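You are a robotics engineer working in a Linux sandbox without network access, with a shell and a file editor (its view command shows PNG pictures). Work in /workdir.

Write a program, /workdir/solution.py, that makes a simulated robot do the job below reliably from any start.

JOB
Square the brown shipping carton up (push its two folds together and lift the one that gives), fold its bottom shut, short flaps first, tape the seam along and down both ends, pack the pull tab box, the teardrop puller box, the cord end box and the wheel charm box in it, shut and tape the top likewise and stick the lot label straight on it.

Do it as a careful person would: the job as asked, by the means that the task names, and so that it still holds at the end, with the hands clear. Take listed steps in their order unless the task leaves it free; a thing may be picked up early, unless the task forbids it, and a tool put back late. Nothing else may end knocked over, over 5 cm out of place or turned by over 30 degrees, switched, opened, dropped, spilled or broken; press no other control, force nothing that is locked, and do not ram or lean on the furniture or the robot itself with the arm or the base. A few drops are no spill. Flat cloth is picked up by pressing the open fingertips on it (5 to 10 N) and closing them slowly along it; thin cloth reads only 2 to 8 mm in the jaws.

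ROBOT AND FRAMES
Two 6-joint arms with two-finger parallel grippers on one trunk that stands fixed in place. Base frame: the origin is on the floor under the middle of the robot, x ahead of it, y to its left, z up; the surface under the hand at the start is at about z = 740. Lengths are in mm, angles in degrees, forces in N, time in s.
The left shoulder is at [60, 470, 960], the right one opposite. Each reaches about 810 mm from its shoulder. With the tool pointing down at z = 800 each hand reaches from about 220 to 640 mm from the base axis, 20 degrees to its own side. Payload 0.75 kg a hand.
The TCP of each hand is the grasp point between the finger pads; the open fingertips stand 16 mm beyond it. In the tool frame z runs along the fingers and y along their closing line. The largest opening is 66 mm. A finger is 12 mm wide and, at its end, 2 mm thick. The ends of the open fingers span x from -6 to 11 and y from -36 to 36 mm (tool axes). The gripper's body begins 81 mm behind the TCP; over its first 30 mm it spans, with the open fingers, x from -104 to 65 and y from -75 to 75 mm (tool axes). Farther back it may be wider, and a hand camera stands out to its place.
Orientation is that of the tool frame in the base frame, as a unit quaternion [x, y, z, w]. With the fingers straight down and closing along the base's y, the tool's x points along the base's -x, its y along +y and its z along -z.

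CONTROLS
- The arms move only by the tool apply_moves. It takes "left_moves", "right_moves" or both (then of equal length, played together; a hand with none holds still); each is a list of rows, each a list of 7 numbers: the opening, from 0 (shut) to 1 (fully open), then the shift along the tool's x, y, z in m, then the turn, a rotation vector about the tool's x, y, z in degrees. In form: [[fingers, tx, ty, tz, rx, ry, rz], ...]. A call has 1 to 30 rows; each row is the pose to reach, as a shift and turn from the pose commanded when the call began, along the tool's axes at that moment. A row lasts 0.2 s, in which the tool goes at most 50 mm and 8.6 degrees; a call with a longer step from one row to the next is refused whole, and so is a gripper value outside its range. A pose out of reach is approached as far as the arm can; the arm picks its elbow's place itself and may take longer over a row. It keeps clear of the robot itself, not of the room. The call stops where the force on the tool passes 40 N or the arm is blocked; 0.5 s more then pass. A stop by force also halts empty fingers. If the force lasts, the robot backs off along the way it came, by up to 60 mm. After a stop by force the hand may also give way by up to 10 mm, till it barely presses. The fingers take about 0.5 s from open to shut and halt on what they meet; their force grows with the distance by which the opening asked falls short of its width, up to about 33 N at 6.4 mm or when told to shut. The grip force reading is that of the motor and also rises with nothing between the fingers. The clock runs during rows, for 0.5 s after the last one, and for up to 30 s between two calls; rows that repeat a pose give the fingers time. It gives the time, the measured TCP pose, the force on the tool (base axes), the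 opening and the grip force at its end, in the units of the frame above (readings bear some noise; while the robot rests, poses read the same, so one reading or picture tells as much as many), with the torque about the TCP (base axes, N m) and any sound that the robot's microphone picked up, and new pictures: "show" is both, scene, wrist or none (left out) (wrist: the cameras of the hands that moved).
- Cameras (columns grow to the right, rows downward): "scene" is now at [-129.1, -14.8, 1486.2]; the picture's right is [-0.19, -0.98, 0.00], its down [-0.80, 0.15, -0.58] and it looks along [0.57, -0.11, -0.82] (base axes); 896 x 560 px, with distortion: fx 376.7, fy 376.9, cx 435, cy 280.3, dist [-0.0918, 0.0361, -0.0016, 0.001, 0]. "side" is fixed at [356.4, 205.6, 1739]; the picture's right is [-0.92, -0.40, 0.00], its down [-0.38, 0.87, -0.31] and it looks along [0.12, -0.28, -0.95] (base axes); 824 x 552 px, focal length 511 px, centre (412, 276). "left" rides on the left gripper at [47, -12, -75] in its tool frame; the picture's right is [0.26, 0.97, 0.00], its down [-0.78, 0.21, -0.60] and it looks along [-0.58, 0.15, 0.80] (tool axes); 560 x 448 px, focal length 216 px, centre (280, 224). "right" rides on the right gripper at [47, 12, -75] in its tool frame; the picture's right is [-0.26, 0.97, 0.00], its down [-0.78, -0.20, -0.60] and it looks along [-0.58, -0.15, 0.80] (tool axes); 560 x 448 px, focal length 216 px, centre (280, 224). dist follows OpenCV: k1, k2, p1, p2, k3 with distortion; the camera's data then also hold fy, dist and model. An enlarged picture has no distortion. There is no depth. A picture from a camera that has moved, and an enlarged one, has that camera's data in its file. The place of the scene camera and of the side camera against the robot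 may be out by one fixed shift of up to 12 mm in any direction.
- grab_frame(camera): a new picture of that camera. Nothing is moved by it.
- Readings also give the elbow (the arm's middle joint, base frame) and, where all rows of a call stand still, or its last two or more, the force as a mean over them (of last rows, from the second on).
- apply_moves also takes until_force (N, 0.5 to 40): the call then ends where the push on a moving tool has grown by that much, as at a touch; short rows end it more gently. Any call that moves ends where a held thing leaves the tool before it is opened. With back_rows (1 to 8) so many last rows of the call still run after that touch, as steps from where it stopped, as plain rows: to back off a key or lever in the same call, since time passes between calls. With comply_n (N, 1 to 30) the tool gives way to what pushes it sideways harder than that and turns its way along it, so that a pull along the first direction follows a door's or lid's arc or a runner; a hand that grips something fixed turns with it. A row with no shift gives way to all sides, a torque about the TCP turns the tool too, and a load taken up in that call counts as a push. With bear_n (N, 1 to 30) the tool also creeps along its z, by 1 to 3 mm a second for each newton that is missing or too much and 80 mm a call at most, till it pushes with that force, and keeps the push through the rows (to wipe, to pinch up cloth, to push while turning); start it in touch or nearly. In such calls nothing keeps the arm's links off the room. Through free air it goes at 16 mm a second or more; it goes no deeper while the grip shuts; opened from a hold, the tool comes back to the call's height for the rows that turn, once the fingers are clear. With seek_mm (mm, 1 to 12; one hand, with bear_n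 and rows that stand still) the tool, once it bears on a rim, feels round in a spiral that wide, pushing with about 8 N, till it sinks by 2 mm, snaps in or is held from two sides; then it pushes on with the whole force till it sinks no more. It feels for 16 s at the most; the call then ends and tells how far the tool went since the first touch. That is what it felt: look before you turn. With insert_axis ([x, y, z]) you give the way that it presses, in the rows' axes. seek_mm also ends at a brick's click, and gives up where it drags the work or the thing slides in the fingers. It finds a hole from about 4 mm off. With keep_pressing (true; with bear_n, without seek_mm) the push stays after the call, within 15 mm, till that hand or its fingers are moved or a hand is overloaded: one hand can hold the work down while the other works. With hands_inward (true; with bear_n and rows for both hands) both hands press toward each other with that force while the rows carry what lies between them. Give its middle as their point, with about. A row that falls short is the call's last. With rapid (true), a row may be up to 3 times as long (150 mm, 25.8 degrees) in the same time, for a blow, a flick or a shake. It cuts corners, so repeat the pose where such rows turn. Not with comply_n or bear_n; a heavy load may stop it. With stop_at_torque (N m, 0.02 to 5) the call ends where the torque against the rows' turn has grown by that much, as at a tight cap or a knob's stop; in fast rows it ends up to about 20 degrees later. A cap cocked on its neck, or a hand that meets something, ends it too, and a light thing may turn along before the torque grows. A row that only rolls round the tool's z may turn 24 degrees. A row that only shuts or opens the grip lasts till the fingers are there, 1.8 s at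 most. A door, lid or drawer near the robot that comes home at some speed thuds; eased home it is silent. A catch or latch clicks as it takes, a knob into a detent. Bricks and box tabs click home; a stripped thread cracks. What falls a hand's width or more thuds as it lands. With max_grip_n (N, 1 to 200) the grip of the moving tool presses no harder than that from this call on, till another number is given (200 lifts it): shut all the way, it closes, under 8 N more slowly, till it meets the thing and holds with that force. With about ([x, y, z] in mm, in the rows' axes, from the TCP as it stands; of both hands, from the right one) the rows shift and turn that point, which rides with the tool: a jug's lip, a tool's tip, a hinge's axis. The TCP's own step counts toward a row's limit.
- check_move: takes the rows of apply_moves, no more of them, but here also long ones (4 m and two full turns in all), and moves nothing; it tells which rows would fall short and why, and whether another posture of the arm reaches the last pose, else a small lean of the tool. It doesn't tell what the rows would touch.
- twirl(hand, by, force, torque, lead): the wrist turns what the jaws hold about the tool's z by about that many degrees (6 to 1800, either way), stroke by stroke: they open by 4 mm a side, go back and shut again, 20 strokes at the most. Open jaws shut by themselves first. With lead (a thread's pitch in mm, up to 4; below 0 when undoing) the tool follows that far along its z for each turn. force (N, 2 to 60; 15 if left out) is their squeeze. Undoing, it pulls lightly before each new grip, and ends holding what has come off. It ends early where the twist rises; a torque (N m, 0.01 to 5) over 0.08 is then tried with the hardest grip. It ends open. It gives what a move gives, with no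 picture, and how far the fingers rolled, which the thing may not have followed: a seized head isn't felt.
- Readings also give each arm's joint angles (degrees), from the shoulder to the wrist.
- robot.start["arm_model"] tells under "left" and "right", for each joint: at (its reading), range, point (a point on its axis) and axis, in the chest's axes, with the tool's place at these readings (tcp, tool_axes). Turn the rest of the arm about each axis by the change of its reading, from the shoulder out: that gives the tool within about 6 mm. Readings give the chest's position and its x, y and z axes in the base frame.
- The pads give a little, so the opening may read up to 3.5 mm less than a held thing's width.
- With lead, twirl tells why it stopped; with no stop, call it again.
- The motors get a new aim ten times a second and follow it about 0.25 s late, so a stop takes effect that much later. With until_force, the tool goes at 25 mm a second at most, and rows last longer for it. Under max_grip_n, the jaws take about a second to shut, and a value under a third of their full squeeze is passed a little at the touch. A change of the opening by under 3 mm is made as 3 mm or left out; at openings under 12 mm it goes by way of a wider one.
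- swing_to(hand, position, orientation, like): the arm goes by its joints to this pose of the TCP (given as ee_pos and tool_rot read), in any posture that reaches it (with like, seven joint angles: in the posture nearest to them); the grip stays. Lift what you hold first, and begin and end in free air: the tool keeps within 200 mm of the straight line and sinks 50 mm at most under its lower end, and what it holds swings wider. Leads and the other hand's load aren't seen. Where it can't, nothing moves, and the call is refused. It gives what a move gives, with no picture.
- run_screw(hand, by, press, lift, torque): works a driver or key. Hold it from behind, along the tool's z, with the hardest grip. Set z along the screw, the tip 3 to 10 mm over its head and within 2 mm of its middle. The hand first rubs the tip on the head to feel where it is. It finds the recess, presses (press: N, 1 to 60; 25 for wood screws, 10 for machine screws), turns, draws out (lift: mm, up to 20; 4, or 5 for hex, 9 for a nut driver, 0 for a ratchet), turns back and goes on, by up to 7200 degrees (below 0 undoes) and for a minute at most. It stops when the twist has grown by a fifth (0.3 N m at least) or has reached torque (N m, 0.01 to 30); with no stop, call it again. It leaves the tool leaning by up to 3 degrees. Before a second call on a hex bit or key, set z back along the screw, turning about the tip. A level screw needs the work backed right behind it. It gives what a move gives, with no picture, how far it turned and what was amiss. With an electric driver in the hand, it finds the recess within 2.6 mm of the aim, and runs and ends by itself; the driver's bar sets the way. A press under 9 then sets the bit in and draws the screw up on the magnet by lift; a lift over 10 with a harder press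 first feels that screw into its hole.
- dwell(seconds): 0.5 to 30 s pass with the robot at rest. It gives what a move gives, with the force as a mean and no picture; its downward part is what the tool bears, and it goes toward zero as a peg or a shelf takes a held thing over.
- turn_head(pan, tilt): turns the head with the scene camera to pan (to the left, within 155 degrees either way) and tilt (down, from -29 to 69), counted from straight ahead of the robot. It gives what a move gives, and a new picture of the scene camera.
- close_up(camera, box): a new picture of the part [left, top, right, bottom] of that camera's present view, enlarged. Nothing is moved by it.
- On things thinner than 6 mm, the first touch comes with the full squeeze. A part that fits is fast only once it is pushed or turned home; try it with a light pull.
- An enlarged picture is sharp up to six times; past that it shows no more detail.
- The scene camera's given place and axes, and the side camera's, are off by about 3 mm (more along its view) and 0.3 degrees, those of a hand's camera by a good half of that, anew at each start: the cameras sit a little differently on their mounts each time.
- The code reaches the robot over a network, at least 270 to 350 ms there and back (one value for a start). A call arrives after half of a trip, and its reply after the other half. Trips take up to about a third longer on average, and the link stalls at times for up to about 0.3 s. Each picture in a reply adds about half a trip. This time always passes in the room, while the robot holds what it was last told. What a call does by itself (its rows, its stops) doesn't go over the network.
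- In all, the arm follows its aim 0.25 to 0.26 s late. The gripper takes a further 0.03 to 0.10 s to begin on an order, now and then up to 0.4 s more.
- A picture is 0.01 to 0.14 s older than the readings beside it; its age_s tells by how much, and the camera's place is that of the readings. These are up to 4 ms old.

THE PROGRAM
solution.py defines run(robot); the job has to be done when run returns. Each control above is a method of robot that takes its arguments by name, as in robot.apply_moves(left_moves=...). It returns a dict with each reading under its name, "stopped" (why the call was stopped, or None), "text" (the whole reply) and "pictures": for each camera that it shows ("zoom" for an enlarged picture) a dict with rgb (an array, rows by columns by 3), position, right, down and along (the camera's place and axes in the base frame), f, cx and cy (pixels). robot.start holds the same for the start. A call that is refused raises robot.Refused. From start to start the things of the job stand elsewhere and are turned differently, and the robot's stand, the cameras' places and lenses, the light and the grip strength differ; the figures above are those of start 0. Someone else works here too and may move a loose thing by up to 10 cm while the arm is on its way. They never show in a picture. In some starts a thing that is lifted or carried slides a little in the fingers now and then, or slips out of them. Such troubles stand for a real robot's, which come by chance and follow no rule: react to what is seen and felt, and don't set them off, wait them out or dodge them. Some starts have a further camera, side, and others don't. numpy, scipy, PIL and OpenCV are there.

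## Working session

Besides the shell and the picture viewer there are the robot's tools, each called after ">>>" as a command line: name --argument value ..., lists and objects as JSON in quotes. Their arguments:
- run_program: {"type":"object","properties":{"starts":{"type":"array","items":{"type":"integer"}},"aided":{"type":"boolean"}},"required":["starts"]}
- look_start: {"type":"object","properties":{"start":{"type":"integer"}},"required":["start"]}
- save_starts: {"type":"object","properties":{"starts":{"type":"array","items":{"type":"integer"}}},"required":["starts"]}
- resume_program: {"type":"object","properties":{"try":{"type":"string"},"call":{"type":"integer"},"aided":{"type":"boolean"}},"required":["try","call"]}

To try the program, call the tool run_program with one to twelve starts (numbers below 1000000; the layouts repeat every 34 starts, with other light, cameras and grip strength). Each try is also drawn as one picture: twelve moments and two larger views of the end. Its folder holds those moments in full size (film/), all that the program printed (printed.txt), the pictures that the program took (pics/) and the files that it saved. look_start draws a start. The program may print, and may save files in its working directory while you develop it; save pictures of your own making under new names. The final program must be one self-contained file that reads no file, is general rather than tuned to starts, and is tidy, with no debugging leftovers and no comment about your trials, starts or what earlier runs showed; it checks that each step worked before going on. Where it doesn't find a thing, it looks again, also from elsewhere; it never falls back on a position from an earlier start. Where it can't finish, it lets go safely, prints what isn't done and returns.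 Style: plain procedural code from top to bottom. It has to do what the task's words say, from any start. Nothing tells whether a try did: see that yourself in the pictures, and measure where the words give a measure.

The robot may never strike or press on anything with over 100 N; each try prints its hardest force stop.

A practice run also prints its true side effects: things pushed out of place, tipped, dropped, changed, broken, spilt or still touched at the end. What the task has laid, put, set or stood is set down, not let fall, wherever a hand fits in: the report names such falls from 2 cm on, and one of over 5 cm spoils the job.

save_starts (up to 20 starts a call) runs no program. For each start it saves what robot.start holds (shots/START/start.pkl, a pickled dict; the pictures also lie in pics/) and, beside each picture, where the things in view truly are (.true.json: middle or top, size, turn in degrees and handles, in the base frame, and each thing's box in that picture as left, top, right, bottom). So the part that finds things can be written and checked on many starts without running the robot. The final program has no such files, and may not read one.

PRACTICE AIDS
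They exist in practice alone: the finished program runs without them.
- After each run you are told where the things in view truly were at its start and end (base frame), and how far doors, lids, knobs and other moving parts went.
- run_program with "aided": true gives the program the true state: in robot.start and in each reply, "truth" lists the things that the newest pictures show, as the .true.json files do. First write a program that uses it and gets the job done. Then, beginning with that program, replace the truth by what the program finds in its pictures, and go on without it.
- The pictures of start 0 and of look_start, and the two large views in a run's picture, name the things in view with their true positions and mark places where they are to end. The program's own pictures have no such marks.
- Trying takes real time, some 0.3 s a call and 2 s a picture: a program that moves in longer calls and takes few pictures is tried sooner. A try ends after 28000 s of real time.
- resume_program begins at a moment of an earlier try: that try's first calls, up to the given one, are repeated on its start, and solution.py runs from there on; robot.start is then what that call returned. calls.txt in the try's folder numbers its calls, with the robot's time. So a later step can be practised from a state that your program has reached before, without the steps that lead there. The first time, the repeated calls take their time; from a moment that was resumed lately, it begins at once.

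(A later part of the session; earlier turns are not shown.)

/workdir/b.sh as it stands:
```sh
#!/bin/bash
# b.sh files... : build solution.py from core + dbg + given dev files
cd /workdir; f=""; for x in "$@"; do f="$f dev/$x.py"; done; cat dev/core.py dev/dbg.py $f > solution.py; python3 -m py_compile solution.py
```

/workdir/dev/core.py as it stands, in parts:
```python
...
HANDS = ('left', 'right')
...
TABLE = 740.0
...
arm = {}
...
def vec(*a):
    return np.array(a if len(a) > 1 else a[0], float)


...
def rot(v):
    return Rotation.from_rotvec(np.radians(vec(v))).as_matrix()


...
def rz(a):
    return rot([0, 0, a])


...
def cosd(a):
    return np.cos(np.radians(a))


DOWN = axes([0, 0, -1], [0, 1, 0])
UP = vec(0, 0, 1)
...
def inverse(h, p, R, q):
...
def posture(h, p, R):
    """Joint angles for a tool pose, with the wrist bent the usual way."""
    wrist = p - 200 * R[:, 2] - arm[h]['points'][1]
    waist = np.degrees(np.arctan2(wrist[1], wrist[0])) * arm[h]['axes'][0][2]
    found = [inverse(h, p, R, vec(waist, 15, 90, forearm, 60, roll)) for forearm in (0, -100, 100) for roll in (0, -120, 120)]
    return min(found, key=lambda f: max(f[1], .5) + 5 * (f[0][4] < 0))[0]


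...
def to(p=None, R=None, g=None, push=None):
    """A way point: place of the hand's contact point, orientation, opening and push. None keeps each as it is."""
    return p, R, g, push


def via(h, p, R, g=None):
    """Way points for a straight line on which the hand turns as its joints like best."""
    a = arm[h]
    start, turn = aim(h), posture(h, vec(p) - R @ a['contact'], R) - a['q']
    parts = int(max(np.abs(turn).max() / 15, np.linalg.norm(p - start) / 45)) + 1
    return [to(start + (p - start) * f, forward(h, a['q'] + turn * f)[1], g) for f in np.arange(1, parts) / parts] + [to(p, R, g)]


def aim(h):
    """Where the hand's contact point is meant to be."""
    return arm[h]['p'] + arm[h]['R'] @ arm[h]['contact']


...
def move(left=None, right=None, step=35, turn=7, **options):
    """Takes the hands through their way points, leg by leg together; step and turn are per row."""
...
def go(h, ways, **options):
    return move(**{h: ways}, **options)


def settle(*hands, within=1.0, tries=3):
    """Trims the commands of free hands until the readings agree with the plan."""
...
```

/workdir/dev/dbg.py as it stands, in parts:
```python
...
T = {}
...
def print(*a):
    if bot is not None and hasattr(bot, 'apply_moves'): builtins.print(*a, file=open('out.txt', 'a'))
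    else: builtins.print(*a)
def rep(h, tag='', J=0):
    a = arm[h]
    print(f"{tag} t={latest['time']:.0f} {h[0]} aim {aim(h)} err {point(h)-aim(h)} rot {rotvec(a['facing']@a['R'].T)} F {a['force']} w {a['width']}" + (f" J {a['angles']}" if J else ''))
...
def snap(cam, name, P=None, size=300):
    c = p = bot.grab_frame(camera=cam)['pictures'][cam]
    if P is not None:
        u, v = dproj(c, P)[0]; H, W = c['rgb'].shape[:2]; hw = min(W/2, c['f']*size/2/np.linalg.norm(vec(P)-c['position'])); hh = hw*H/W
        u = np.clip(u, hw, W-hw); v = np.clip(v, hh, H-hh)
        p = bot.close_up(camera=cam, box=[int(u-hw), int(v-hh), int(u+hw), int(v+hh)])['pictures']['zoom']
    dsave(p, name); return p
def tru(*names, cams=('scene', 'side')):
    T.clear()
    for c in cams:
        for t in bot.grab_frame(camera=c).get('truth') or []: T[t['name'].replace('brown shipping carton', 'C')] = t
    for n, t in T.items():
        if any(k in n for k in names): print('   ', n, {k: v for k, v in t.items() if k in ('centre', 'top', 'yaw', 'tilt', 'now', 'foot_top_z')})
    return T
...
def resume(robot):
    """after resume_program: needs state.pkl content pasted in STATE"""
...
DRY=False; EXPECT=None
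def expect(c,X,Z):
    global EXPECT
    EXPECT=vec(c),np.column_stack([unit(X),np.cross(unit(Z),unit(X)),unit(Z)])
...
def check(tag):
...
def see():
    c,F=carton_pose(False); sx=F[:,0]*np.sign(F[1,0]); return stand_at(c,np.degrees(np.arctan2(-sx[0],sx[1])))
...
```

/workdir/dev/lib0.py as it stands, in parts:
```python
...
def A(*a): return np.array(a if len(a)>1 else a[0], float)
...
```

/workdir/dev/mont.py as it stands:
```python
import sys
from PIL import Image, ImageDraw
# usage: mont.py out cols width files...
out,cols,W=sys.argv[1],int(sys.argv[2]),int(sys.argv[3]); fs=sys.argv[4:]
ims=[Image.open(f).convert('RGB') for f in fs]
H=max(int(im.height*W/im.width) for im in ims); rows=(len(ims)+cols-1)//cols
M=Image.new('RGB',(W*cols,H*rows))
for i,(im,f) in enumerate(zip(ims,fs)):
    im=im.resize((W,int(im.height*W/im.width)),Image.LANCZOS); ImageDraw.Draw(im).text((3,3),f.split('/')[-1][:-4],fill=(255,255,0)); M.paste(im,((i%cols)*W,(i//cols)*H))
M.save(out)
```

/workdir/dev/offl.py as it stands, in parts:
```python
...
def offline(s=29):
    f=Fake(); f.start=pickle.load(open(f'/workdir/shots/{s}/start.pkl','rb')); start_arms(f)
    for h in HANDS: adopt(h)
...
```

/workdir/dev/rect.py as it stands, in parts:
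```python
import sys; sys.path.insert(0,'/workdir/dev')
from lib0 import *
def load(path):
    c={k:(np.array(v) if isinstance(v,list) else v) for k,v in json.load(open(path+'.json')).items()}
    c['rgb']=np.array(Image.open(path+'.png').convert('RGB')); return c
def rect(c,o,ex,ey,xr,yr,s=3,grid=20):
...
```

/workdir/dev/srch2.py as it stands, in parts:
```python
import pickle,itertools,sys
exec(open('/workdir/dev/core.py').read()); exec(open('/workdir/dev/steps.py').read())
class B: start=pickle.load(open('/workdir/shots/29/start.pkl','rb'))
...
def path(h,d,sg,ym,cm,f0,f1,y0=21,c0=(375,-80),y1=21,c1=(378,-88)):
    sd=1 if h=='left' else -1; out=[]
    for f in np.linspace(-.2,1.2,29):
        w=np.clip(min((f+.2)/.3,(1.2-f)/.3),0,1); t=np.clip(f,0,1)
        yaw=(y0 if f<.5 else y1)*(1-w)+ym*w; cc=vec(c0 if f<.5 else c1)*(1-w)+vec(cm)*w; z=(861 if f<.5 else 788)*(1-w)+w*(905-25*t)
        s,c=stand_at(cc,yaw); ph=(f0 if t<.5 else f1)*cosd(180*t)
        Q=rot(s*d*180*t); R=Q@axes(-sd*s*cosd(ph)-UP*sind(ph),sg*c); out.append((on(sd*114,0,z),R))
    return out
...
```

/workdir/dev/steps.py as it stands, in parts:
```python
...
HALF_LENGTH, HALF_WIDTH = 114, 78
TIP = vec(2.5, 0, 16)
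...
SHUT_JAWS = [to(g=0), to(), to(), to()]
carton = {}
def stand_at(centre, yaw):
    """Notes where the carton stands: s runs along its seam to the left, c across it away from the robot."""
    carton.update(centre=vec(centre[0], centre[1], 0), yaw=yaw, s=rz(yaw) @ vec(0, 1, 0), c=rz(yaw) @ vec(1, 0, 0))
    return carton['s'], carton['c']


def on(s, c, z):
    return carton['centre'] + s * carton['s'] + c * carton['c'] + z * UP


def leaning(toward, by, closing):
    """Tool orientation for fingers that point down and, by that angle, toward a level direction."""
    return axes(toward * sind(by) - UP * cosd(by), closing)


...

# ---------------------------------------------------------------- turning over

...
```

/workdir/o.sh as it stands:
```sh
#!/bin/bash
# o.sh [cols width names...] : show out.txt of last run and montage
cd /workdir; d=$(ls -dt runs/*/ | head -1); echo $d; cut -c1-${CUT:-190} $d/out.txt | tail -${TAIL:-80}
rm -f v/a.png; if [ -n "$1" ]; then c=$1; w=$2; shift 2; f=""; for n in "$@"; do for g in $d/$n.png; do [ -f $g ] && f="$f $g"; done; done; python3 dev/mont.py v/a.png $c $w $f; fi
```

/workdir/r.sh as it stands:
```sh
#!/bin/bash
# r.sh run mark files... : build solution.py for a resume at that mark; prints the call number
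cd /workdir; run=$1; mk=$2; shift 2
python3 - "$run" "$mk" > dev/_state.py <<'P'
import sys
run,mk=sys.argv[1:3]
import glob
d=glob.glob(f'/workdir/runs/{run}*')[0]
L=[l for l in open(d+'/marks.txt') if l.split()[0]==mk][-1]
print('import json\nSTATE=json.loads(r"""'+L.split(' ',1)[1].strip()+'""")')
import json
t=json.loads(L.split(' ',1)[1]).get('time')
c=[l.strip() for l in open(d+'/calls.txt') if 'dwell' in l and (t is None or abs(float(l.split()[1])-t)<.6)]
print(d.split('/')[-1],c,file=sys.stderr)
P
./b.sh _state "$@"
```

```bash
cd /workdir; cat dev/rect.py; python3 - <<'E'
import sys,pickle; sys.path.insert(0,'/workdir/dev')
from rect import *
for part in (0,1):
    tiles=[]
    for s in range(part*18,min(34,part*18+18)):
        st=pickle.load(open(f'/workdir/shots/{s}/start.pkl','rb')); c=st['pictures']['scene']
        im=rect(c,A(0,0,750),A(0,-1,0),A(1,0,0),(-600,750),(130,850),s=.4,grid=100)
        cv2.putText(im,str(s),(250,20),0,.7,(255,0,0),2); tiles.append(im)
    tiles+=[tiles[0]*0]*(18-len(tiles))
    Image.fromarray(np.vstack([np.hstack(tiles[i:i+3]) for i in range(0,18,3)])).save(f'/workdir/v/lay{part}.png')
E
```

```text
import sys; sys.path.insert(0,'/workdir/dev')
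from lib0 import *
def load(path):
    c={k:(np.array(v) if isinstance(v,list) else v) for k,v in json.load(open(path+'.json')).items()}
    c['rgb']=np.array(Image.open(path+'.png').convert('RGB')); return c
def rect(c,o,ex,ey,xr,yr,s=3,grid=20):
    xs=np.arange(xr[0],xr[1],1/s); ys=np.arange(yr[1],yr[0],-1/s)
    X,Y=np.meshgrid(xs,ys); P=A(o)+X.reshape(-1,1)*A(ex)+Y.reshape(-1,1)*A(ey)
    uv=proj(c,P).reshape(X.shape+(2,)).astype(np.float32)-0.5
    im=cv2.remap(c['rgb'],uv[...,0],uv[...,1],cv2.INTER_CUBIC)
    if grid:
        ov=im.copy()
        for x in range(int(np.ceil(xr[0]/grid)*grid),int(xr[1]),grid):
            u=int((x-xr[0])*s); cv2.line(ov,(u,0),(u,im.shape[0]),(0,255,255),1); cv2.putText(im,str(x),(u+1,10),0,.35,(255,255,0),1); cv2.putText(ov,str(x),(u+1,10),0,.35,(255,255,0),1)
        for y in range(int(np.ceil(yr[0]/grid)*grid),int(yr[1]),grid):
            v=int((yr[1]-y)*s); cv2.line(ov,(0,v),(im.shape[1],v),(0,255,255),1); cv2.putText(im,str(y),(0,v-1),0,.35,(255,255,0),1); cv2.putText(ov,str(y),(0,v-1),0,.35,(255,255,0),1)
        im=cv2.addWeighted(im,.75,ov,.25,0)
    return im
```

View /workdir/v/lay0.png

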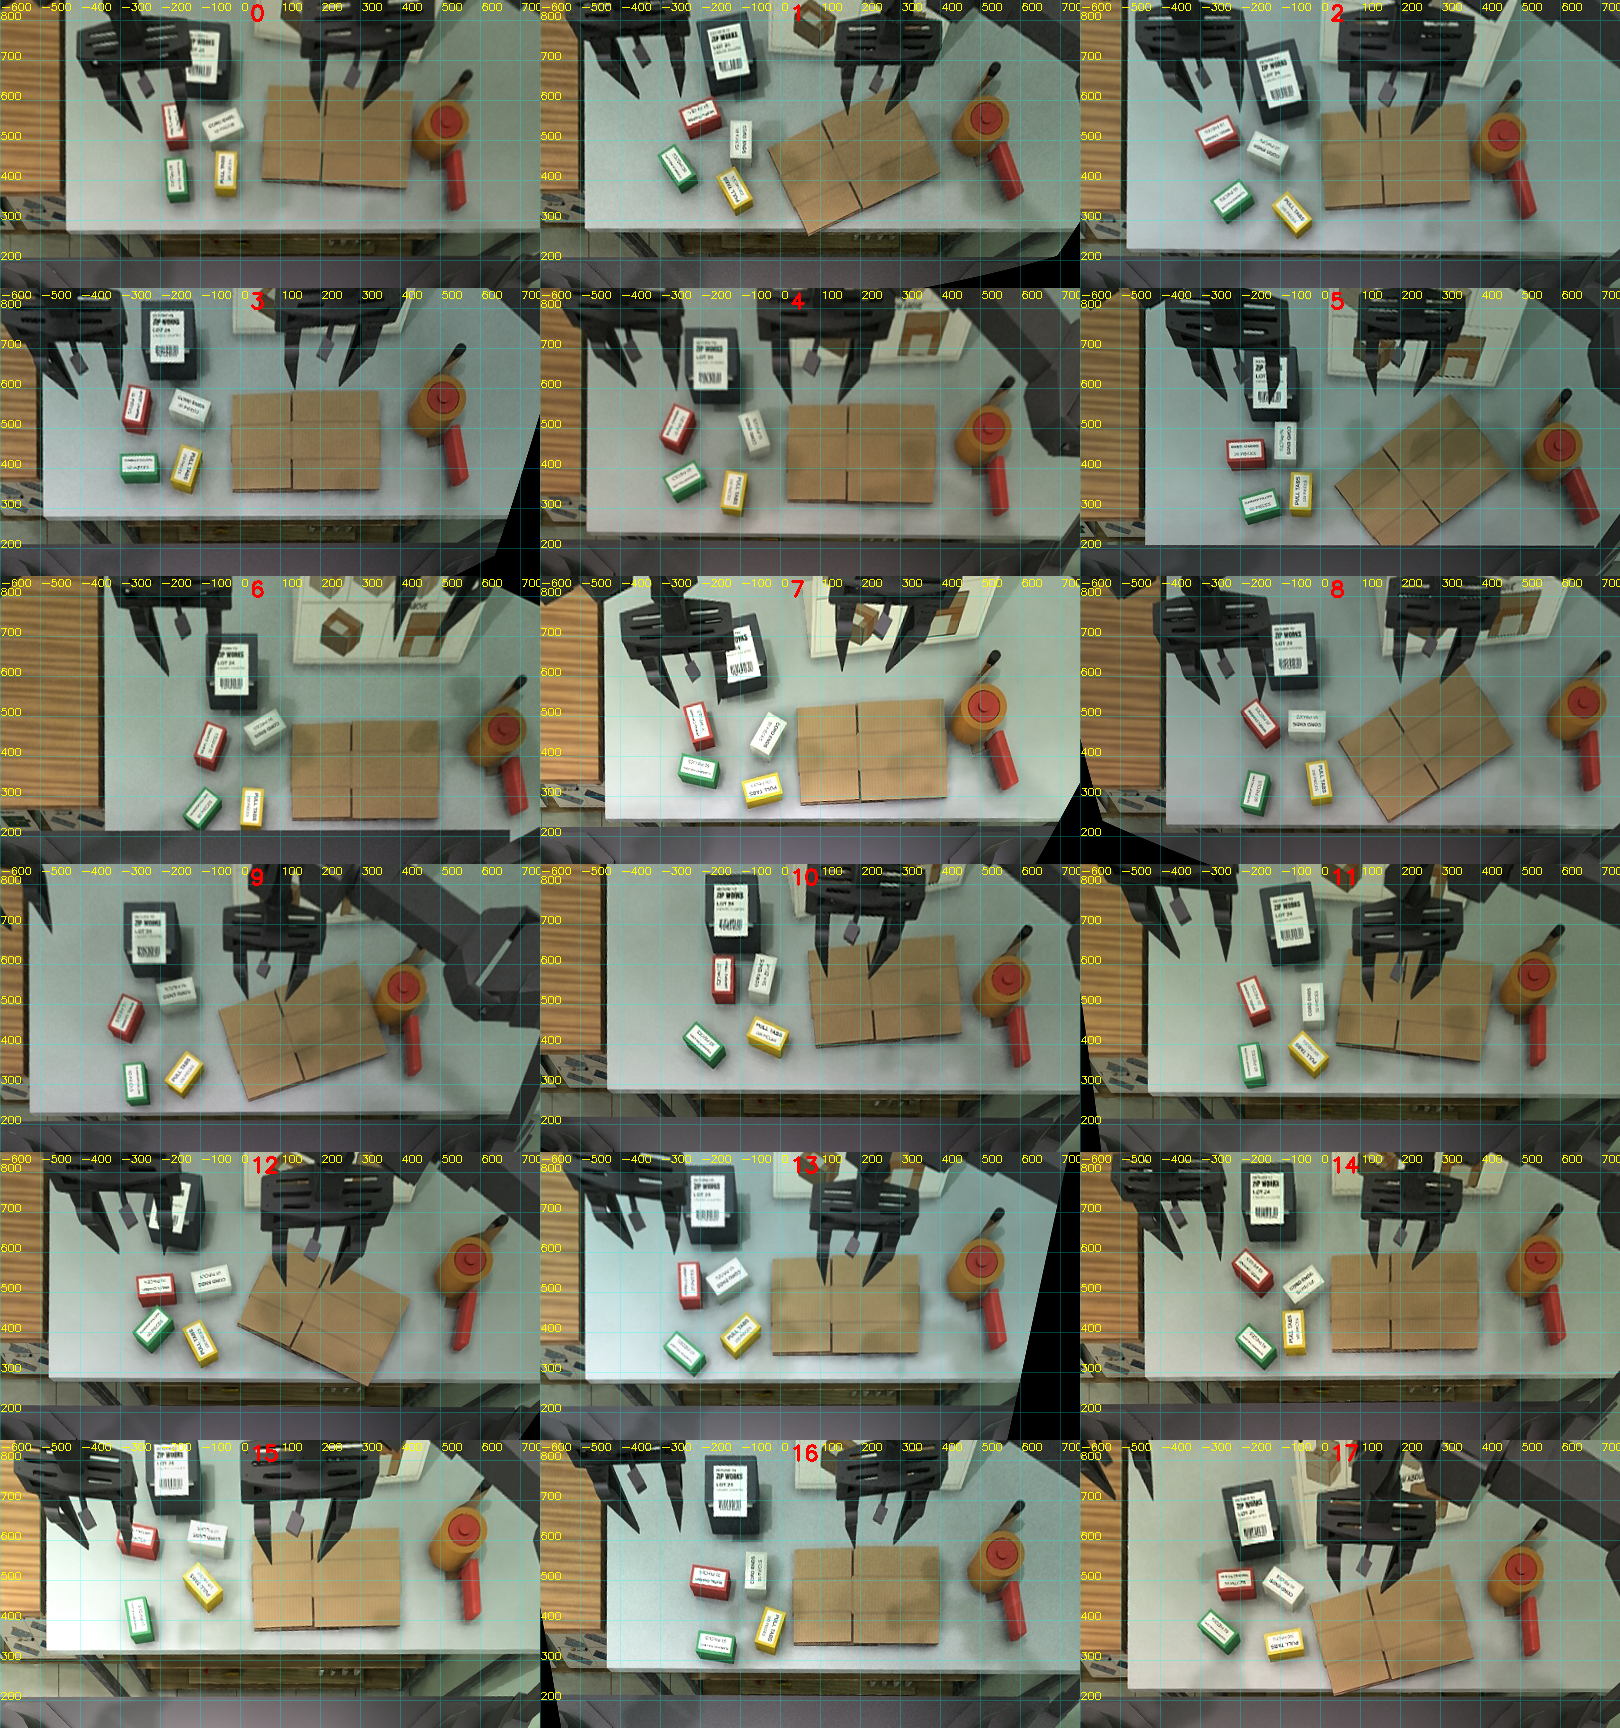

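```bash
cd /workdir
python3 - <<'E'
s=open('dev/steps.py').read()
s=s[:s.index('# ---------------------------------------------------------------- turning over')]
s+='''# ---------------------------------------------------------------- carrying the carton

def clasp(pose, z, roll, gap=0, squeeze=0):
    """Way points at which the open fingertips of both hands point at the carton's end walls."""
    s, c = stand_at(*pose)
    lean = 90 - 12 * cosd(roll)
    return [to(on(end * (HALF_LENGTH + gap), 0, z), rot(-s * roll) @ leaning(-end * s, lean, -end * c), 1, -end * squeeze * s)
            for end in (1, -1)]


def both(legs, **options):
    return move(*map(list, zip(*legs)), **options)


def between(start, goal, f):
    return start[0] + (goal[0] - start[0]) * f, start[1] + (goal[1] - start[1]) * f


def take_carton(z, roll, squeeze):
    pose = carton['centre'], carton['yaw']
    for h in HANDS:
        arm[h]['contact'] = TIP
    move(*[via(h, *way[:3]) for h, way in zip(HANDS, clasp(pose, 970, roll, 50))])
    both([clasp(pose, z + 30, roll, 25), clasp(pose, z, roll, 14)])
    settle(*HANDS, within=2, tries=2)
    both([clasp(pose, z, roll, 1)] + [clasp(pose, z, roll, 1, squeeze)] * 2, step=6)
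    check('clasped')
    return pose


def leave_carton(pose, z, roll, squeeze):
    both([clasp(pose, z - 4, roll, 1, squeeze)] * 2, step=5)
    check('down')
    both([clasp(pose, z - 2, roll, 1), clasp(pose, z + 2, roll, 15)], step=6)
    both([clasp(pose, z + 40, roll, 30), clasp(pose, 980, roll, 50)])


def turn_over(goal):
    """Lifts the carton between both hands, rolls it half a turn and sets it down at the goal."""
    start = take_carton(828, -15, 5)
    both([clasp(start, 850, -15, 1, 5)] + [clasp(between(start, goal, f), 885, -15, 1, 5) for f in (1 / 3, 2 / 3, 1)], step=15, turn=4)
    check('lifted')
    both([clasp(goal, 885, roll, 1, 5) for roll in (30, 75, 120, 165)], turn=6)
    check('rolled')
    both([clasp(goal, 835, 165, 1, 5)], step=12)
    leave_carton(goal, 821, 165, 5)
    check('upright')


def shift_carton(goal):
    """Carries the upright carton to the goal, barely off the table."""
    start = take_carton(821, 160, 7)
    both([clasp(between(start, goal, f), 829, 160, 1, 7) for f in (0, 1 / 3, 2 / 3, 1)], step=12, turn=3)
    leave_carton(goal, 821, 160, 7)
    check('shifted')


# ---------------------------------------------------------------- boxes

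BOX_HEIGHT, BOX_GRIP_DEPTH, BOX_GRIP_AHEAD = 34, 14, 15


def box_grip(centre, ahead, floor):
    """Fingertip place and tool orientation for a box whose long side runs toward ahead."""
    return (vec(centre[0], centre[1], floor + BOX_HEIGHT - BOX_GRIP_DEPTH) + BOX_GRIP_AHEAD * ahead,
            leaning(ahead, 20, np.cross(UP, ahead)))


def take_box(centre, yaw):
    a = arm['left']
    a['contact'] = TIP

    def strain(grip):
        q, miss = inverse('left', grip[0] - grip[1] @ TIP, grip[1], posture('left', grip[0] - grip[1] @ TIP, grip[1]))
        return miss * 20 + abs(q[5]) + 3 * max(0, 60 - q[2]) + 3 * max(0, 30 - q[4])

    p, R = min((box_grip(centre, rz(yaw + half) @ vec(1, 0, 0), TABLE) for half in (0, 180)), key=strain)
    go('left', via('left', p + 110 * UP, R, 1) + [to(p + 35 * UP)])
    settle('left')
    go('left', [to(p)] + SHUT_JAWS + [to(), to()], step=10, max_grip_n=14)
    rep('left', 'gripped')
    go('left', [to(p + 20 * UP), to(p + 110 * UP)], step=20)


def put_box(centre, ahead, floor, clear):
    """Sets the held box down there, coming down from that height and going back up to it."""
    p, R = box_grip(centre, ahead, floor)
    above = vec(p[0], p[1], clear)
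    go('left', to(vec(*aim('left')[:2], max(clear, aim('left')[2]))))
    go('left', via('left', above, R))
    settle('left')
    go('left', [to(p + 18 * UP)], step=15)
    go('left', [to(p - 2 * UP), to()], step=5)
    rep('left', 'set')
    go('left', [to(p, g=.92), to(), to(), to(p + 25 * UP), to(above)], step=20)


def push_stack_left():
    """Pushes the first two boxes toward the left end, where the hand could not have set them."""
    R = arm['left']['R']
    go('left', [to(on(-18, 20, 850), g=0), to(on(-18, 20, 774))], step=15)
    go('left', [to(on(32, 20, 774)), to(), to(on(18, 24, 780)), to(on(5, 30, 850)), to(on(5, 30, 950))], step=10)
'''
open('dev/steps.py','w').write(s)
E
cat > dev/e27.py <<'E'
MARKS=('upright','packed','shifted')
BOXES=['pull tab box','teardrop puller box','cord end box','wheel charm box']
def box_true(n):
    if DRY: return {'p':(vec(359,161),-125),'t':(vec(342,263),54),'c':(vec(561,175),-135),'w':(vec(495,263),129)}[n[0]]
    t=tru()[n]; return vec(t['centre'][:2]),t['yaw']
def boxes_now(): 
    if DRY: return
    tru(); K=np.column_stack([carton['s'],carton['c'],UP])
    print('   ',*[f"{n[0]} {K.T@(vec(T[n]['centre'])-carton['centre'])} y{T[n]['yaw']} t{T[n].get('tilt')}" for n in BOXES if n in T])
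def run(robot):
    resume(robot); expect([372,-79,861],[-.35,.94,0],-UP); see()
    for n,spot in (('pull tab box',(360,390)),('cord end box',(470,390))):
        take_box(*box_true(n)); put_box(spot,vec(1,0,0),TABLE,870); print(box_true(n))
    see()
    turn_over((vec(375,50,0),-2))
    snap('scene','d0',on(0,0,830),500)
    expect([375,50,788],[0,1,0],UP)
    go('right',via('right',vec(330,-380,1000),DOWN))
    s,c=see()
    for n,(at,floor) in zip(BOXES,((22,747),(22,781),(-3,744),(-3,778))):
        take_box(*box_true(n)); put_box(on(at,15,0),c,floor,950); check(n[:6]); boxes_now()
        if n[0]=='t': push_stack_left(); check('pushed'); boxes_now()
    check('packed'); snap('side','d1',on(0,0,830),400)
    see(); shift_carton((vec(378,-88,0),21)); boxes_now()
E
./r.sh 051 back steps e27; python3 dev/dry.py
```

```text
L [290, 267] l [375. 390. 778.] [ 18.  11. 141. -31.  12.  49.] pitch 12
L [290, 268] l [375. 390. 758.] [ 18.  15. 141. -49.   8.  67.] pitch 8
L [290, 270] l [375. 390. 870.] [ 18.  -7. 135. -11.  32.  27.] pitch 8
L [298, 264] l [572. 186. 950.] [ 36.  54.  23. -19.  99.  77.] elbow 23
L [298, 265] l [405.  47. 950.] [ 57.  29.  65. -16.  73.  61.] elbow 23
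dry done051_start29 ['211 365.4 s dwell']
```

```bash
cd /workdir; python3 - <<'E'
s=open('dev/steps.py').read()
a=s.index("def take_box("); b=s.index("    go('left', via('left', p + 110 * UP, R, 1)")
s=s[:a]+'''def strain(h, p, R):
    """How awkward a pose of the contact point is for the arm; under 100 it is easy."""
    p = p - R @ arm[h]['contact']
    q, miss = inverse(h, p, R, posture(h, p, R))
    return 50 * miss + abs(q[5]) / 2 + abs(q[3]) / 4 + 4 * max(0, 55 - q[2]) + 5 * max(0, 30 - q[4])


def easiest_way(centre, yaws):
    ways = [rz(yaw) @ vec(1, 0, 0) for yaw in yaws]
    return min(ways, key=lambda ahead: sum(strain('left', *box_grip(centre, ahead, z)) for z in (TABLE, TABLE + 110)))


def take_box(centre, yaw):
    arm['left']['contact'] = TIP
    p, R = box_grip(centre, easiest_way(centre, (yaw, yaw + 180)), TABLE)
'''+s[b:]
open('dev/steps.py','w').write(s)
s=open('dev/e27.py').read()
s=s.replace("put_box(spot,vec(1,0,0),TABLE,870); print(box_true(n))","put_box(spot,easiest_way(spot,(90,270)),TABLE,870); SP[n[0]]=vec(spot),90; print(box_true(n))")
s=s.replace("if DRY: return {'p':(vec(359,161),-125),'t':(vec(342,263),54),'c':(vec(561,175),-135),'w':(vec(495,263),129)}[n[0]]","if DRY: return SP[n[0]]")
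s="SP={'p':(vec(359,161),-125),'t':(vec(342,263),54),'c':(vec(561,175),-135),'w':(vec(495,263),129)}\n"+s.replace("(360,390)","(360,410)").replace("(470,390)","(470,410)")
open('dev/e27.py','w').write(s)
E
./r.sh 051 back steps e27; python3 dev/dry.py -v | cut -c1-130
```

```text
L [297, 259] l [350. 149. 795.] [  38.   29.  102.   27.   51. -103.]
L [297, 260] l [350. 149. 795.] [  38.   29.  101.   27.   52. -103.]
L [297, 260] l [350. 149. 795.] [  38.   29.  102.   27.   51. -103.]
L [297, 260] l [350. 149. 795.] [  38.   29.  101.   27.   52. -103.]
L [297, 261] l [350. 149. 760.] [  38.   34.  103.   29.   47. -106.]
L [297, 263] l [350. 149. 870.] [ 38.  19.  97.  23.  62. -97.]
L [297, 270] l [350. 149. 870.] [ 38.  19.  97.  23.  62. -97.]
L [297, 271] l [360. 395. 870.] [   0.    0.  127.   26.   55. -104.]
L [297, 272] l [360. 395. 870.] [   1.    2.  126.   26.   54. -104.]
L [297, 272] l [360. 395. 870.] [   0.    0.  127.   26.   55. -104.]
L [297, 272] l [360. 395. 870.] [   0.    2.  126.   26.   54. -104.]
L [297, 273] l [360. 395. 778.] [   0.   16.  132.   35.   38. -117.]
L [297, 274] l [360. 395. 758.] [   0.   20.  132.   38.   34. -121.]
L [297, 276] l [360. 395. 870.] [   0.    0.  126.   26.   55. -104.]
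L [297, 259] l [572. 186. 795.] [ 36.  56.  50. -20.  72.  88.]
L [297, 260] l [572. 186. 795.] [ 35.  56.  50. -20.  73.  87.]
L [297, 260] l [572. 186. 795.] [ 36.  56.  50. -20.  72.  88.]
L [297, 260] l [572. 186. 795.] [ 35.  56.  50. -20.  73.  87.]
L [297, 261] l [572. 186. 760.] [ 35.  59.  51. -21.  69.  89.]
L [297, 263] l [572. 186. 870.] [ 35.  50.  43. -19.  83.  83.]
L [297, 270] l [572. 186. 870.] [ 35.  50.  43. -19.  83.  83.]
L [297, 271] l [470. 395. 870.] [   0.   17.  102.   24.   61. -101.]
L [297, 272] l [470. 395. 870.] [   0.   19.  102.   24.   62. -100.]
L [297, 272] l [470. 395. 870.] [  -0.   18.  102.   24.   61. -101.]
L [297, 272] l [470. 395. 870.] [   0.   20.  102.   23.   62. -100.]
L [297, 273] l [470. 395. 778.] [   0.   30.  106.   28.   48. -108.]
L [297, 274] l [470. 395. 758.] [   0.   33.  106.   30.   46. -110.]
L [297, 276] l [470. 395. 870.] [   0.   18.  101.   24.   62. -100.]
L [215, 198] l [315.  75. 970.] [ 30.   8. 136. 121.  57.  14.]
L [215, 198] r [ 429. -233.  970.] [ 7. 32. 93. 67. 99. 66.]
L [215, 198] l [315.  75. 970.] [ 45.   6. 136. 144.  48.  37.]
L [215, 198] r [ 429. -233.  970.] [ 7. 32. 93. 67. 99. 66.]
L [199, 187] l [327.  41. 828.] [ 48.  38. 127. 155.  67.  21.]
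L [199, 187] r [ 417. -199.  828.] [11. 50. 92. 69. 90. 49.]
L [215, 200] l [327.  41. 828.] [ 48.  39. 128. 154.  66.  22.]
L [215, 200] r [ 417. -199.  828.] [11. 51. 93. 68. 90. 50.]
L [215, 200] l [327.  41. 828.] [ 48.  39. 127. 155.  67.  21.]
L [215, 200] r [ 417. -199.  828.] [11. 51. 92. 69. 90. 49.]
L [201, 187] l [332.  29. 828.] [ 49.  39. 124. 156.  65.  23.]
L [201, 187] r [ 412. -187.  828.] [15. 49. 94. 71. 89. 49.]
L [216, 187] l [379. 165. 885.] [ 16.  31. 119.  95.  76.  45.]
L [216, 187] r [371. -65. 885.] [ 34.  32. 115. 108.  66.  43.]
L [218, 187] l [379. 165. 885.] [  17.   31.  119.   95.   78. -124.]
L [218, 187] r [371. -65. 885.] [  34.   32.  114.  107.   68. -125.]
L [218, 187] l [379. 165. 885.] [  17.   29.  120.   96.   75. -134.]
L [218, 187] r [371. -65. 885.] [  34.   31.  115.  107.   65. -136.]
L [220, 187] l [379. 165. 835.] [  17.   39.  117.   97.   77. -142.]
L [220, 187] r [371. -65. 835.] [  34.   41.  112.  110.   68. -142.]
L [207, 187] l [379. 165. 817.] [  17.   42.  116.   98.   77. -144.]
L [207, 187] r [371. -65. 817.] [  34.   44.  111.  111.   69. -144.]
L [209, 187] l [380. 179. 823.] [  13.   40.  118.   95.   77. -143.]
L [209, 187] r [370. -79. 823.] [  31.   41.  115.  108.   70. -145.]
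L [210, 187] l [381. 214. 980.] [   7.   13.  120.   85.   81. -118.]
L [210, 187] r [ 369. -114.  980.] [  26.   14.  119.   94.   66. -120.]
L [302] r [ 330. -380. 1000.] [ 20. -13. 112.  -4.  81.  17.]
L [305, 259] l [360. 395. 795.] [   0.   13.  131.   33.   41. -114.]
L [305, 261] l [360. 395. 760.] [   0.   19.  132.   38.   35. -121.]
L [305, 263] l [360. 395. 870.] [   0.    0.  126.   26.   55. -104.]
L [305, 270] l [360. 395. 950.] [  0.  -8. 118.  22.  70. -97.]
L [305, 271] l [405.  72. 950.] [ 55.  27.  71. -17.  70.  60.]
L [305, 272] l [405.  72. 950.] [ 55.  27.  73. -16.  71.  60.]
L [305, 272] l [405.  72. 950.] [ 55.  27.  72. -17.  70.  60.]
L [305, 272] l [405.  72. 950.] [ 55.  27.  73. -16.  71.  60.]
L [305, 273] l [405.  72. 785.] [ 55.  39.  85. -22.  47.  70.]
L [305, 274] l [405.  72. 765.] [ 55.  41.  86. -23.  44.  72.]
L [305, 276] l [405.  72. 950.] [ 55.  25.  72. -16.  71.  60.]
L [305, 259] l [333. 251. 795.] [  27.   20.  119.   28.   48. -118.]
L [305, 260] l [333. 251. 795.] [  27.   20.  118.   28.   49. -118.]
L [305, 260] l [333. 251. 795.] [  27.   20.  119.   28.   48. -118.]
L [305, 260] l [333. 251. 795.] [  27.   20.  118.   28.   49. -118.]
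L [305, 261] l [333. 251. 760.] [  27.   25.  120.   31.   43. -122.]
L [305, 263] l [333. 251. 870.] [  27.    9.  114.   24.   61. -111.]
L [305, 270] l [333. 251. 950.] [  27.    2.  106.   21.   75. -105.]
L [305, 271] l [405.  72. 950.] [ 55.  27.  71. -17.  70.  60.]
L [305, 272] l [405.  72. 950.] [ 55.  27.  73. -16.  71.  60.]
L [305, 272] l [405.  72. 950.] [ 55.  27.  72. -17.  70.  60.]
L [305, 272] l [405.  72. 950.] [ 55.  27.  73. -16.  71.  60.]
L [305, 273] l [405.  72. 819.] [ 55.  36.  84. -21.  51.  68.]
L [305, 274] l [405.  72. 799.] [ 55.  38.  85. -21.  48.  69.]
L [305, 276] l [405.  72. 950.] [ 55.  25.  72. -16.  71.  60.]
L [306, 282] l [395.  32. 774.] [ 59.  45.  76. -22.  51.  72.]
L [306, 283] l [405.  55. 950.] [ 56.  28.  66. -16.  73.  60.]
L [305, 259] l [470. 395. 795.] [  -0.   27.  105.   27.   51. -107.]
L [305, 260] l [470. 395. 795.] [   0.   27.  104.   27.   51. -106.]
L [305, 260] l [470. 395. 795.] [  -0.   27.  106.   27.   50. -107.]
L [305, 260] l [470. 395. 795.] [   0.   27.  105.   27.   51. -106.]
L [305, 261] l [470. 395. 760.] [   0.   32.  106.   29.   46. -110.]
L [305, 263] l [470. 395. 870.] [   0.   17.  101.   24.   62. -100.]
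L [305, 270] l [470. 395. 950.] [  0.  11.  93.  21.  75. -95.]
L [305, 271] l [405.  47. 950.] [ 57.  31.  64. -17.  74.  61.]
L [305, 272] l [405.  47. 950.] [ 57.  31.  65. -16.  73.  60.]
L [305, 272] l [405.  47. 950.] [ 57.  31.  64. -17.  74.  61.]
L [305, 272] l [405.  47. 950.] [ 57.  32.  65. -16.  73.  61.]
L [305, 273] l [405.  47. 782.] [ 57.  43.  79. -21.  50.  70.]
L [305, 274] l [405.  47. 762.] [ 57.  45.  79. -22.  48.  72.]
L [305, 276] l [405.  47. 950.] [ 57.  29.  64. -16.  74.  61.]
L [305, 259] l [504. 251. 795.] [ 22.  30. 100.  18.  34. -42.]
L [305, 260] l [504. 251. 795.] [ 22.  30.  99.  18.  34. -41.]
L [305, 260] l [504. 251. 795.] [ 22.  30. 100.  18.  34. -42.]
L [305, 260] l [504. 251. 795.] [ 22.  30.  99.  18.  34. -41.]
L [305, 261] l [504. 251. 760.] [ 22.  35. 100.  21.  29. -45.]
L [305, 263] l [504. 251. 870.] [ 22.  21.  95.  14.  45. -36.]
L [305, 270] l [504. 251. 950.] [ 22.  15.  87.  12.  58. -33.]
L [305, 271] l [405.  47. 950.] [ 57.  31.  64. -17.  74.  61.]
L [305, 272] l [405.  47. 950.] [ 57.  31.  65. -16.  73.  60.]
L [305, 272] l [405.  47. 950.] [ 57.  31.  64. -17.  74.  61.]
L [305, 272] l [405.  47. 950.] [ 57.  32.  65. -16.  73.  61.]
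L [305, 273] l [405.  47. 816.] [ 57.  40.  78. -20.  54.  68.]
L [305, 274] l [405.  47. 796.] [ 57.  41.  78. -21.  51.  70.]
L [305, 276] l [405.  47. 950.] [ 57.  29.  64. -16.  74.  61.]
L [227, 198] l [375. 214. 970.] [   7.   14.  123.   87.   80. -117.]
L [227, 198] r [ 375. -114.  970.] [  25.   19.  117.   93.   69. -116.]
L [199, 187] l [375. 178. 821.] [  13.   41.  119.   97.   77. -140.]
L [199, 187] r [375. -78. 821.] [  30.   44.  110.  104.   71. -137.]
L [227, 200] l [375. 178. 821.] [  13.   42.  120.   96.   78. -140.]
L [227, 200] r [375. -78. 821.] [  30.   44.  111.  104.   70. -137.]
L [227, 200] l [375. 178. 821.] [  14.   42.  119.   97.   77. -140.]
L [227, 200] r [375. -78. 821.] [  30.   44.  110.  104.   71. -137.]
L [201, 187] l [375. 165. 821.] [  18.   42.  118.  100.   76. -139.]
L [201, 187] r [375. -65. 821.] [  34.   45.  108.  107.   70. -136.]
L [228, 187] l [337.  19. 829.] [  49.   39.  121.  155.   63. -152.]
L [228, 187] r [ 419. -195.  829.] [  14.   51.   90.   69.   92. -124.]
L [207, 187] l [337.  19. 817.] [  49.   41.  121.  156.   65. -152.]
L [207, 187] r [ 419. -195.  817.] [  14.   53.   89.   69.   91. -125.]
L [209, 187] l [332.  32. 823.] [  48.   38.  125.  154.   66. -153.]
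L [209, 187] r [ 424. -208.  823.] [  10.   50.   88.   66.   93. -124.]
L [210, 187] l [319.  65. 980.] [  45.    5.  133.  142.   45. -135.]
L [210, 187] r [ 437. -241.  980.] [   6.   32.   87.   66.  102. -106.]
dry done051_start29 ['211 365.4 s dwell']
```

>>> resume_program --try "051_start29" --call 211 --aided true

```text
start 29: the program ran to its end; ended at 653 s after 171 calls; force stops 0; side effects: none; picture: runs/056_start29/film.png
truly, at the start (base frame, mm): pull tab box middle [355.0, 142.0, 757.0], turned -127.0 degrees; brown shipping carton inside top [474.0, -34.0, 818.0], turned -92.0 degrees; teardrop puller box middle [342.0, 263.0, 757.0], turned 54.0 degrees; cord end box middle [557.0, 146.0, 757.0], turned -133.0 degrees; wheel charm box middle [495.0, 263.0, 757.0], turned 129.0 degrees; lot label middle [654.0, 215.0, 815.0], turned -90.0 degrees; brown shipping carton left bottom flap middle [435.0, 2.0, 748.0], turned to 0.0 degrees (shut 90.0, open 0.0); brown shipping carton front bottom flap middle [430.0, -33.0, 742.0], turned to 0.0 degrees (shut 90.0, open 0.0); brown shipping carton back bottom flap middle [425.0, -182.0, 751.0], turned to 0.0 degrees (shut 90.0, open 0.0); brown shipping carton right bottom flap middle [428.0, -218.0, 744.0], turned to -0.0 degrees (shut 90.0, open 0.0); brown shipping carton left wall middle [515.0, 0.0, 748.0], turned to 2.0 degrees (shut 90.0, open 0.0); brown shipping carton back wall middle [509.0, -185.0, 751.0], turned to 178.0 degrees (shut 90.0, open 0.0); brown shipping carton left top flap middle [595.0, -3.0, 748.0], turned to 0.0 degrees (shut 90.0, open 0.0); label feeder middle [680.0, 215.0, 777.0], turned -90.0 degrees; brown shipping carton front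 top flap middle [597.0, -38.0, 742.0], turned to 0.0 degrees (shut 90.0, open 0.0)
truly, at the end (base frame, mm): brown shipping carton middle [451.0, -65.0, 787.0], turned -73.0 degrees; pull tab box middle [388.0, -60.0, 763.0], turned 18.0 degrees; brown shipping carton inside top [378.0, -87.0, 748.0], turned -73.0 degrees; teardrop puller box middle [387.0, -47.0, 798.0], turned -170.0 degrees; cord end box middle [411.0, -116.0, 764.0], turned -160.0 degrees; wheel charm box middle [400.0, -142.0, 798.0], turned -177.0 degrees; lot label middle [654.0, 215.0, 815.0], turned -90.0 degrees; brown shipping carton right top flap middle [411.0, -196.0, 867.0], turned to 0.1 degrees (shut 90.0, open 0.0); brown shipping carton left top flap middle [335.0, 53.0, 821.0], turned to -103.1 degrees (shut 90.0, open 0.0); brown shipping carton left wall middle [347.0, 18.0, 787.0], turned to 88.0 degrees (shut 90.0, open 0.0); brown shipping carton right wall middle [410.0, -197.0, 787.0], turned to 88.0 degrees (shut 90.0, open 0.0); brown shipping carton front top flap middle [452.0, -65.0, 871.0], turned to -1.0 degrees (shut 90.0, open 0.0); brown shipping carton back top flap middle [306.0, -114.0, 871.0], turned to 0.1 degrees (shut 90.0, open 0.0); brown shipping carton left bottom flap middle [359.0, -18.0, 745.0], turned to 89.7 degrees (shut 90.0, open 0.0); brown shipping carton right bottom flap middle [398.0, -160.0, 745.0], turned to 89.7 degrees (shut 90.0, open 0.0); brown shipping carton back wall middle [306.0, -114.0, 787.0], turned to 92.0 degrees (shut 90.0, open 0.0)
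truly, parts that move: brown shipping carton left bottom flap turns from 90 (shut) to 0 (open) degrees: 0 at the start, 0 to 90 on the way, 89.7 at the end; brown shipping carton front bottom flap turns from 90 (shut) to 0 (open) degrees: 0 at the start, 0 to 90.3 on the way, 90 at the end; brown shipping carton back bottom flap turns from 90 (shut) to 0 (open) degrees: 0 at the start, 0 to 90.3 on the way, 90 at the end; brown shipping carton right bottom flap turns from 90 (shut) to 0 (open) degrees: -0 at the start, -0 to 90.2 on the way, 89.7 at the end; brown shipping carton left wall turns from 90 (shut) to 0 (open) degrees: 2 at the start, 2 to 88.1 on the way, 88 at the end; brown shipping carton back wall turns from 90 (shut) to 0 (open) degrees: 178 at the start, 91.9 to 178 on the way, 92 at the end; brown shipping carton left top flap turns from 90 (shut) to 0 (open) degrees: 0 at the start, -170 to 1.4 on the way, -103.1 at the end; brown shipping carton front top flap turns from 90 (shut) to 0 (open) degrees: 0 at the start, -7.6 to 1 on the way, -1 at the end
```

```bash
cd /workdir; CUT=220 ./o.sh 2 700 d0 d1 | sed 's/[a-z]bf=90 //g'
```

```text
runs/056_start29/
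gripped t=378 l aim [346. 130. 760.] err [-1.6 -0.5 -1.6] rot [-0.3  0.1  0.2] F [0.  0.3 2.8] w 51.9
set t=388 l aim [360. 395. 758.] err [-1.8  1.5 -1. ] rot [ 0.1  0.1 -0.1] F [3.8 0.2 2.2] w 51.9
(array([358., 413.]), -90.0)
gripped t=408 l aim [571.6 185.6 760. ] err [-1.2  0.1 -2.7] rot [ 0.2  0.1 -0.3] F [-8.5  5.4  4.6] w 51.1
set t=421 l aim [470. 395. 758.] err [-0.1  1.8  0.6] rot [ 0.1 -0.2  0.1] F [ 2.6 -0.7  4.2] w 51.1
(array([470., 411.]), 90.0)
clasped   t=440 d [ -2.9  -0.8 861.6] yaw 1.0 tilt 0 lw=88 rw=88 | L [-1.6 -2.7  0.5] R [-1.6  3.8  4.9] 
lifted    t=445 d [ -3.7   2.2 917.2] yaw 0.7 tilt 2 lw=88 rw=88 | L [-2.6 -0.8  2.8] R [-1.8  4.5 -1.7] 
rolled    t=454 d [ -0.6  -3.4 846.6] yaw -0.9 tilt 5 lw=88 rw=88 | L [0.  2.  1.8] R [1.3 1.3 0.7] 
down      t=459 d [  0.6  -0.1 787.3] yaw -1.2 tilt 0 lw=88 rw=88 | L [0.3 5.  7.6] R [2.5 2.6 7.6] 
upright   t=463 d [  0.5  -0.4 787.2] yaw -1.1 tilt 0 lw=88 rw=88 | L [-1.6 -1.8  1.4] R [-0.3 -1.3  2.6] 
gripped t=484 l aim [358. 398. 760.] err [ 0.3 -1.3 -0.8] rot [ 0.2 -0.3 -0.2] F [2.2 0.2 4. ] w 51.9
set t=501 l aim [406.1  71.  765. ] err [ 0.7 -1.1  7.2] rot [-0.5 -0.6 -0.1] F [-3.6  5.5  8.3] w 51.9
pull t    t=504 d [  0.2  -0.3 787.2] yaw -0.3 tilt 0 lw=88 rw=88 | L [-1.6 -0.   3.5] R [-1.2 -0.7 -1.3] 
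    p [ 19.3  14.1 763. ] y-3.0 t5 t [210.8 -42.8 757. ] y54.0 t0 c [364.6  78.2 757. ] y90.0 t0 w [217.9 110.  757. ] y129.0 t0
gripped t=521 l aim [333.2 250.9 760. ] err [-1.  -0.9 -0.7] rot [0.1 0.2 0.1] F [ 2.8 -1.1  3.2] w 51.9
set t=535 l aim [406.1  71.  799. ] err [ 0.2 -0.   4.1] rot [ 0.  -0.2  0.1] F [-5.3  7.1  8.8] w 51.9
teardr    t=538 d [  0.2  -0.3 787.2] yaw -0.3 tilt 0 lw=88 rw=88 | L [-3.1 -1.1  1.4] R [-1.3 -0.5 -0.9] 
    p [ 19.3  14.1 763. ] y-3.0 t5 t [ 20.2  13.  797. ] y178.0 t5 c [364.6  78.2 757. ] y90.0 t0 w [217.9 110.  757. ] y129.0 t0
pushed    t=550 d [ 32.4  -0.9 787.3] yaw -0.6 tilt 0 lw=88 rw=88 | L [-0.9 -0.9  2.3] R [-1.3 -0.5 -0.9] 
    p [ 51.3  13.6 763. ] y-4.0 t5 t [ 65.4  16.9 798. ] y168.0 t5 c [364.6  78.2 757. ] y90.0 t0 w [217.9 110.  757. ] y129.0 t0
gripped t=566 l aim [470. 396. 760.] err [-1.9  1.  -3.3] rot [-0.1  0.2  0.2] F [1.9 1.4 7.7] w 51.1
set t=583 l aim [404.9  46.  762. ] err [ 2.  -4.1 10.2] rot [-0.9 -0.7 -0.3] F [-4.9  7.1 13.6] w 50.9
cord e    t=587 d [ 32.3  -0.9 787.2] yaw -0.6 tilt 0 lw=88 rw=88 | L [-2.1 -0.7 -0.3] R [-1.4 -0.5 -0.8] 
    p [ 58.3  14.3 763. ] y-3.0 t6 t [ 72.4  16.6 799. ] y169.0 t6 c [ -7.5  19.3 764. ] y177.0 t0 w [217.9 110.  757. ] y129.0 t0
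gripped t=601 l aim [504.4 251.3 760. ] err [0.2 1.8 0.4] rot [-0.2  0.   0.6] F [2.  0.  8.3] w 51.9
set t=615 l aim [404.9  46.  796. ] err [  4.5 -10.6  21.4] rot [-3.2 -1.5  0.9] F [-3.4  3.8 17.3] w 51.9
wheel     t=618 d [ 40.3   2.1 787.3] yaw 14.7 tilt 0 ltf=-53 rw=88 | L [ 2.2 -0.4  2.1] R [-1.4 -0.5 -0.8] 
    p [ 69.2  12.7 763. ] y12.0 t5 t [ 84.2  12.1 798. ] y-176.0 t5 c [ 11.1  33.4 764. ] y-165.0 t0 w [-14.5  20.6 798. ] y178.0 t0
packed    t=618 d [ 40.3   2.1 787.3] yaw 14.7 tilt 0 ltf=-53 rw=88 | L [ 2.2 -0.4  2.1] R [-1.4 -0.5 -0.8] 
clasped   t=638 d [ -2.6  -0.6 787.3] yaw -2.6 tilt 0 ltf=-170 lw=88 rw=88 | L [-0.6 -1.5 -4.4] R [-1.4  7.3 -0.6] 
down      t=645 d [ -0.6   0.4 787.3] yaw -3.7 tilt 0 ltf=-170 lw=88 rw=88 | L [0.9 3.2 3.5] R [-0.6  5.6  2.7] 
shifted   t=649 d [ -1.5   0.4 787.2] yaw -4.0 tilt 0 ltf=-103 lw=88 rw=88 | L [ 1.6 -0.5 -2.7] R [4.3 1.2 1.5] 
    p [ 22.6  19.4 763. ] y18.0 t5 t [ 35.1  23.1 798. ] y-170.0 t5 c [-38.   20.8 764. ] y-160.0 t0 w [-58.3   1.2 798. ] y-177.0 t0
```

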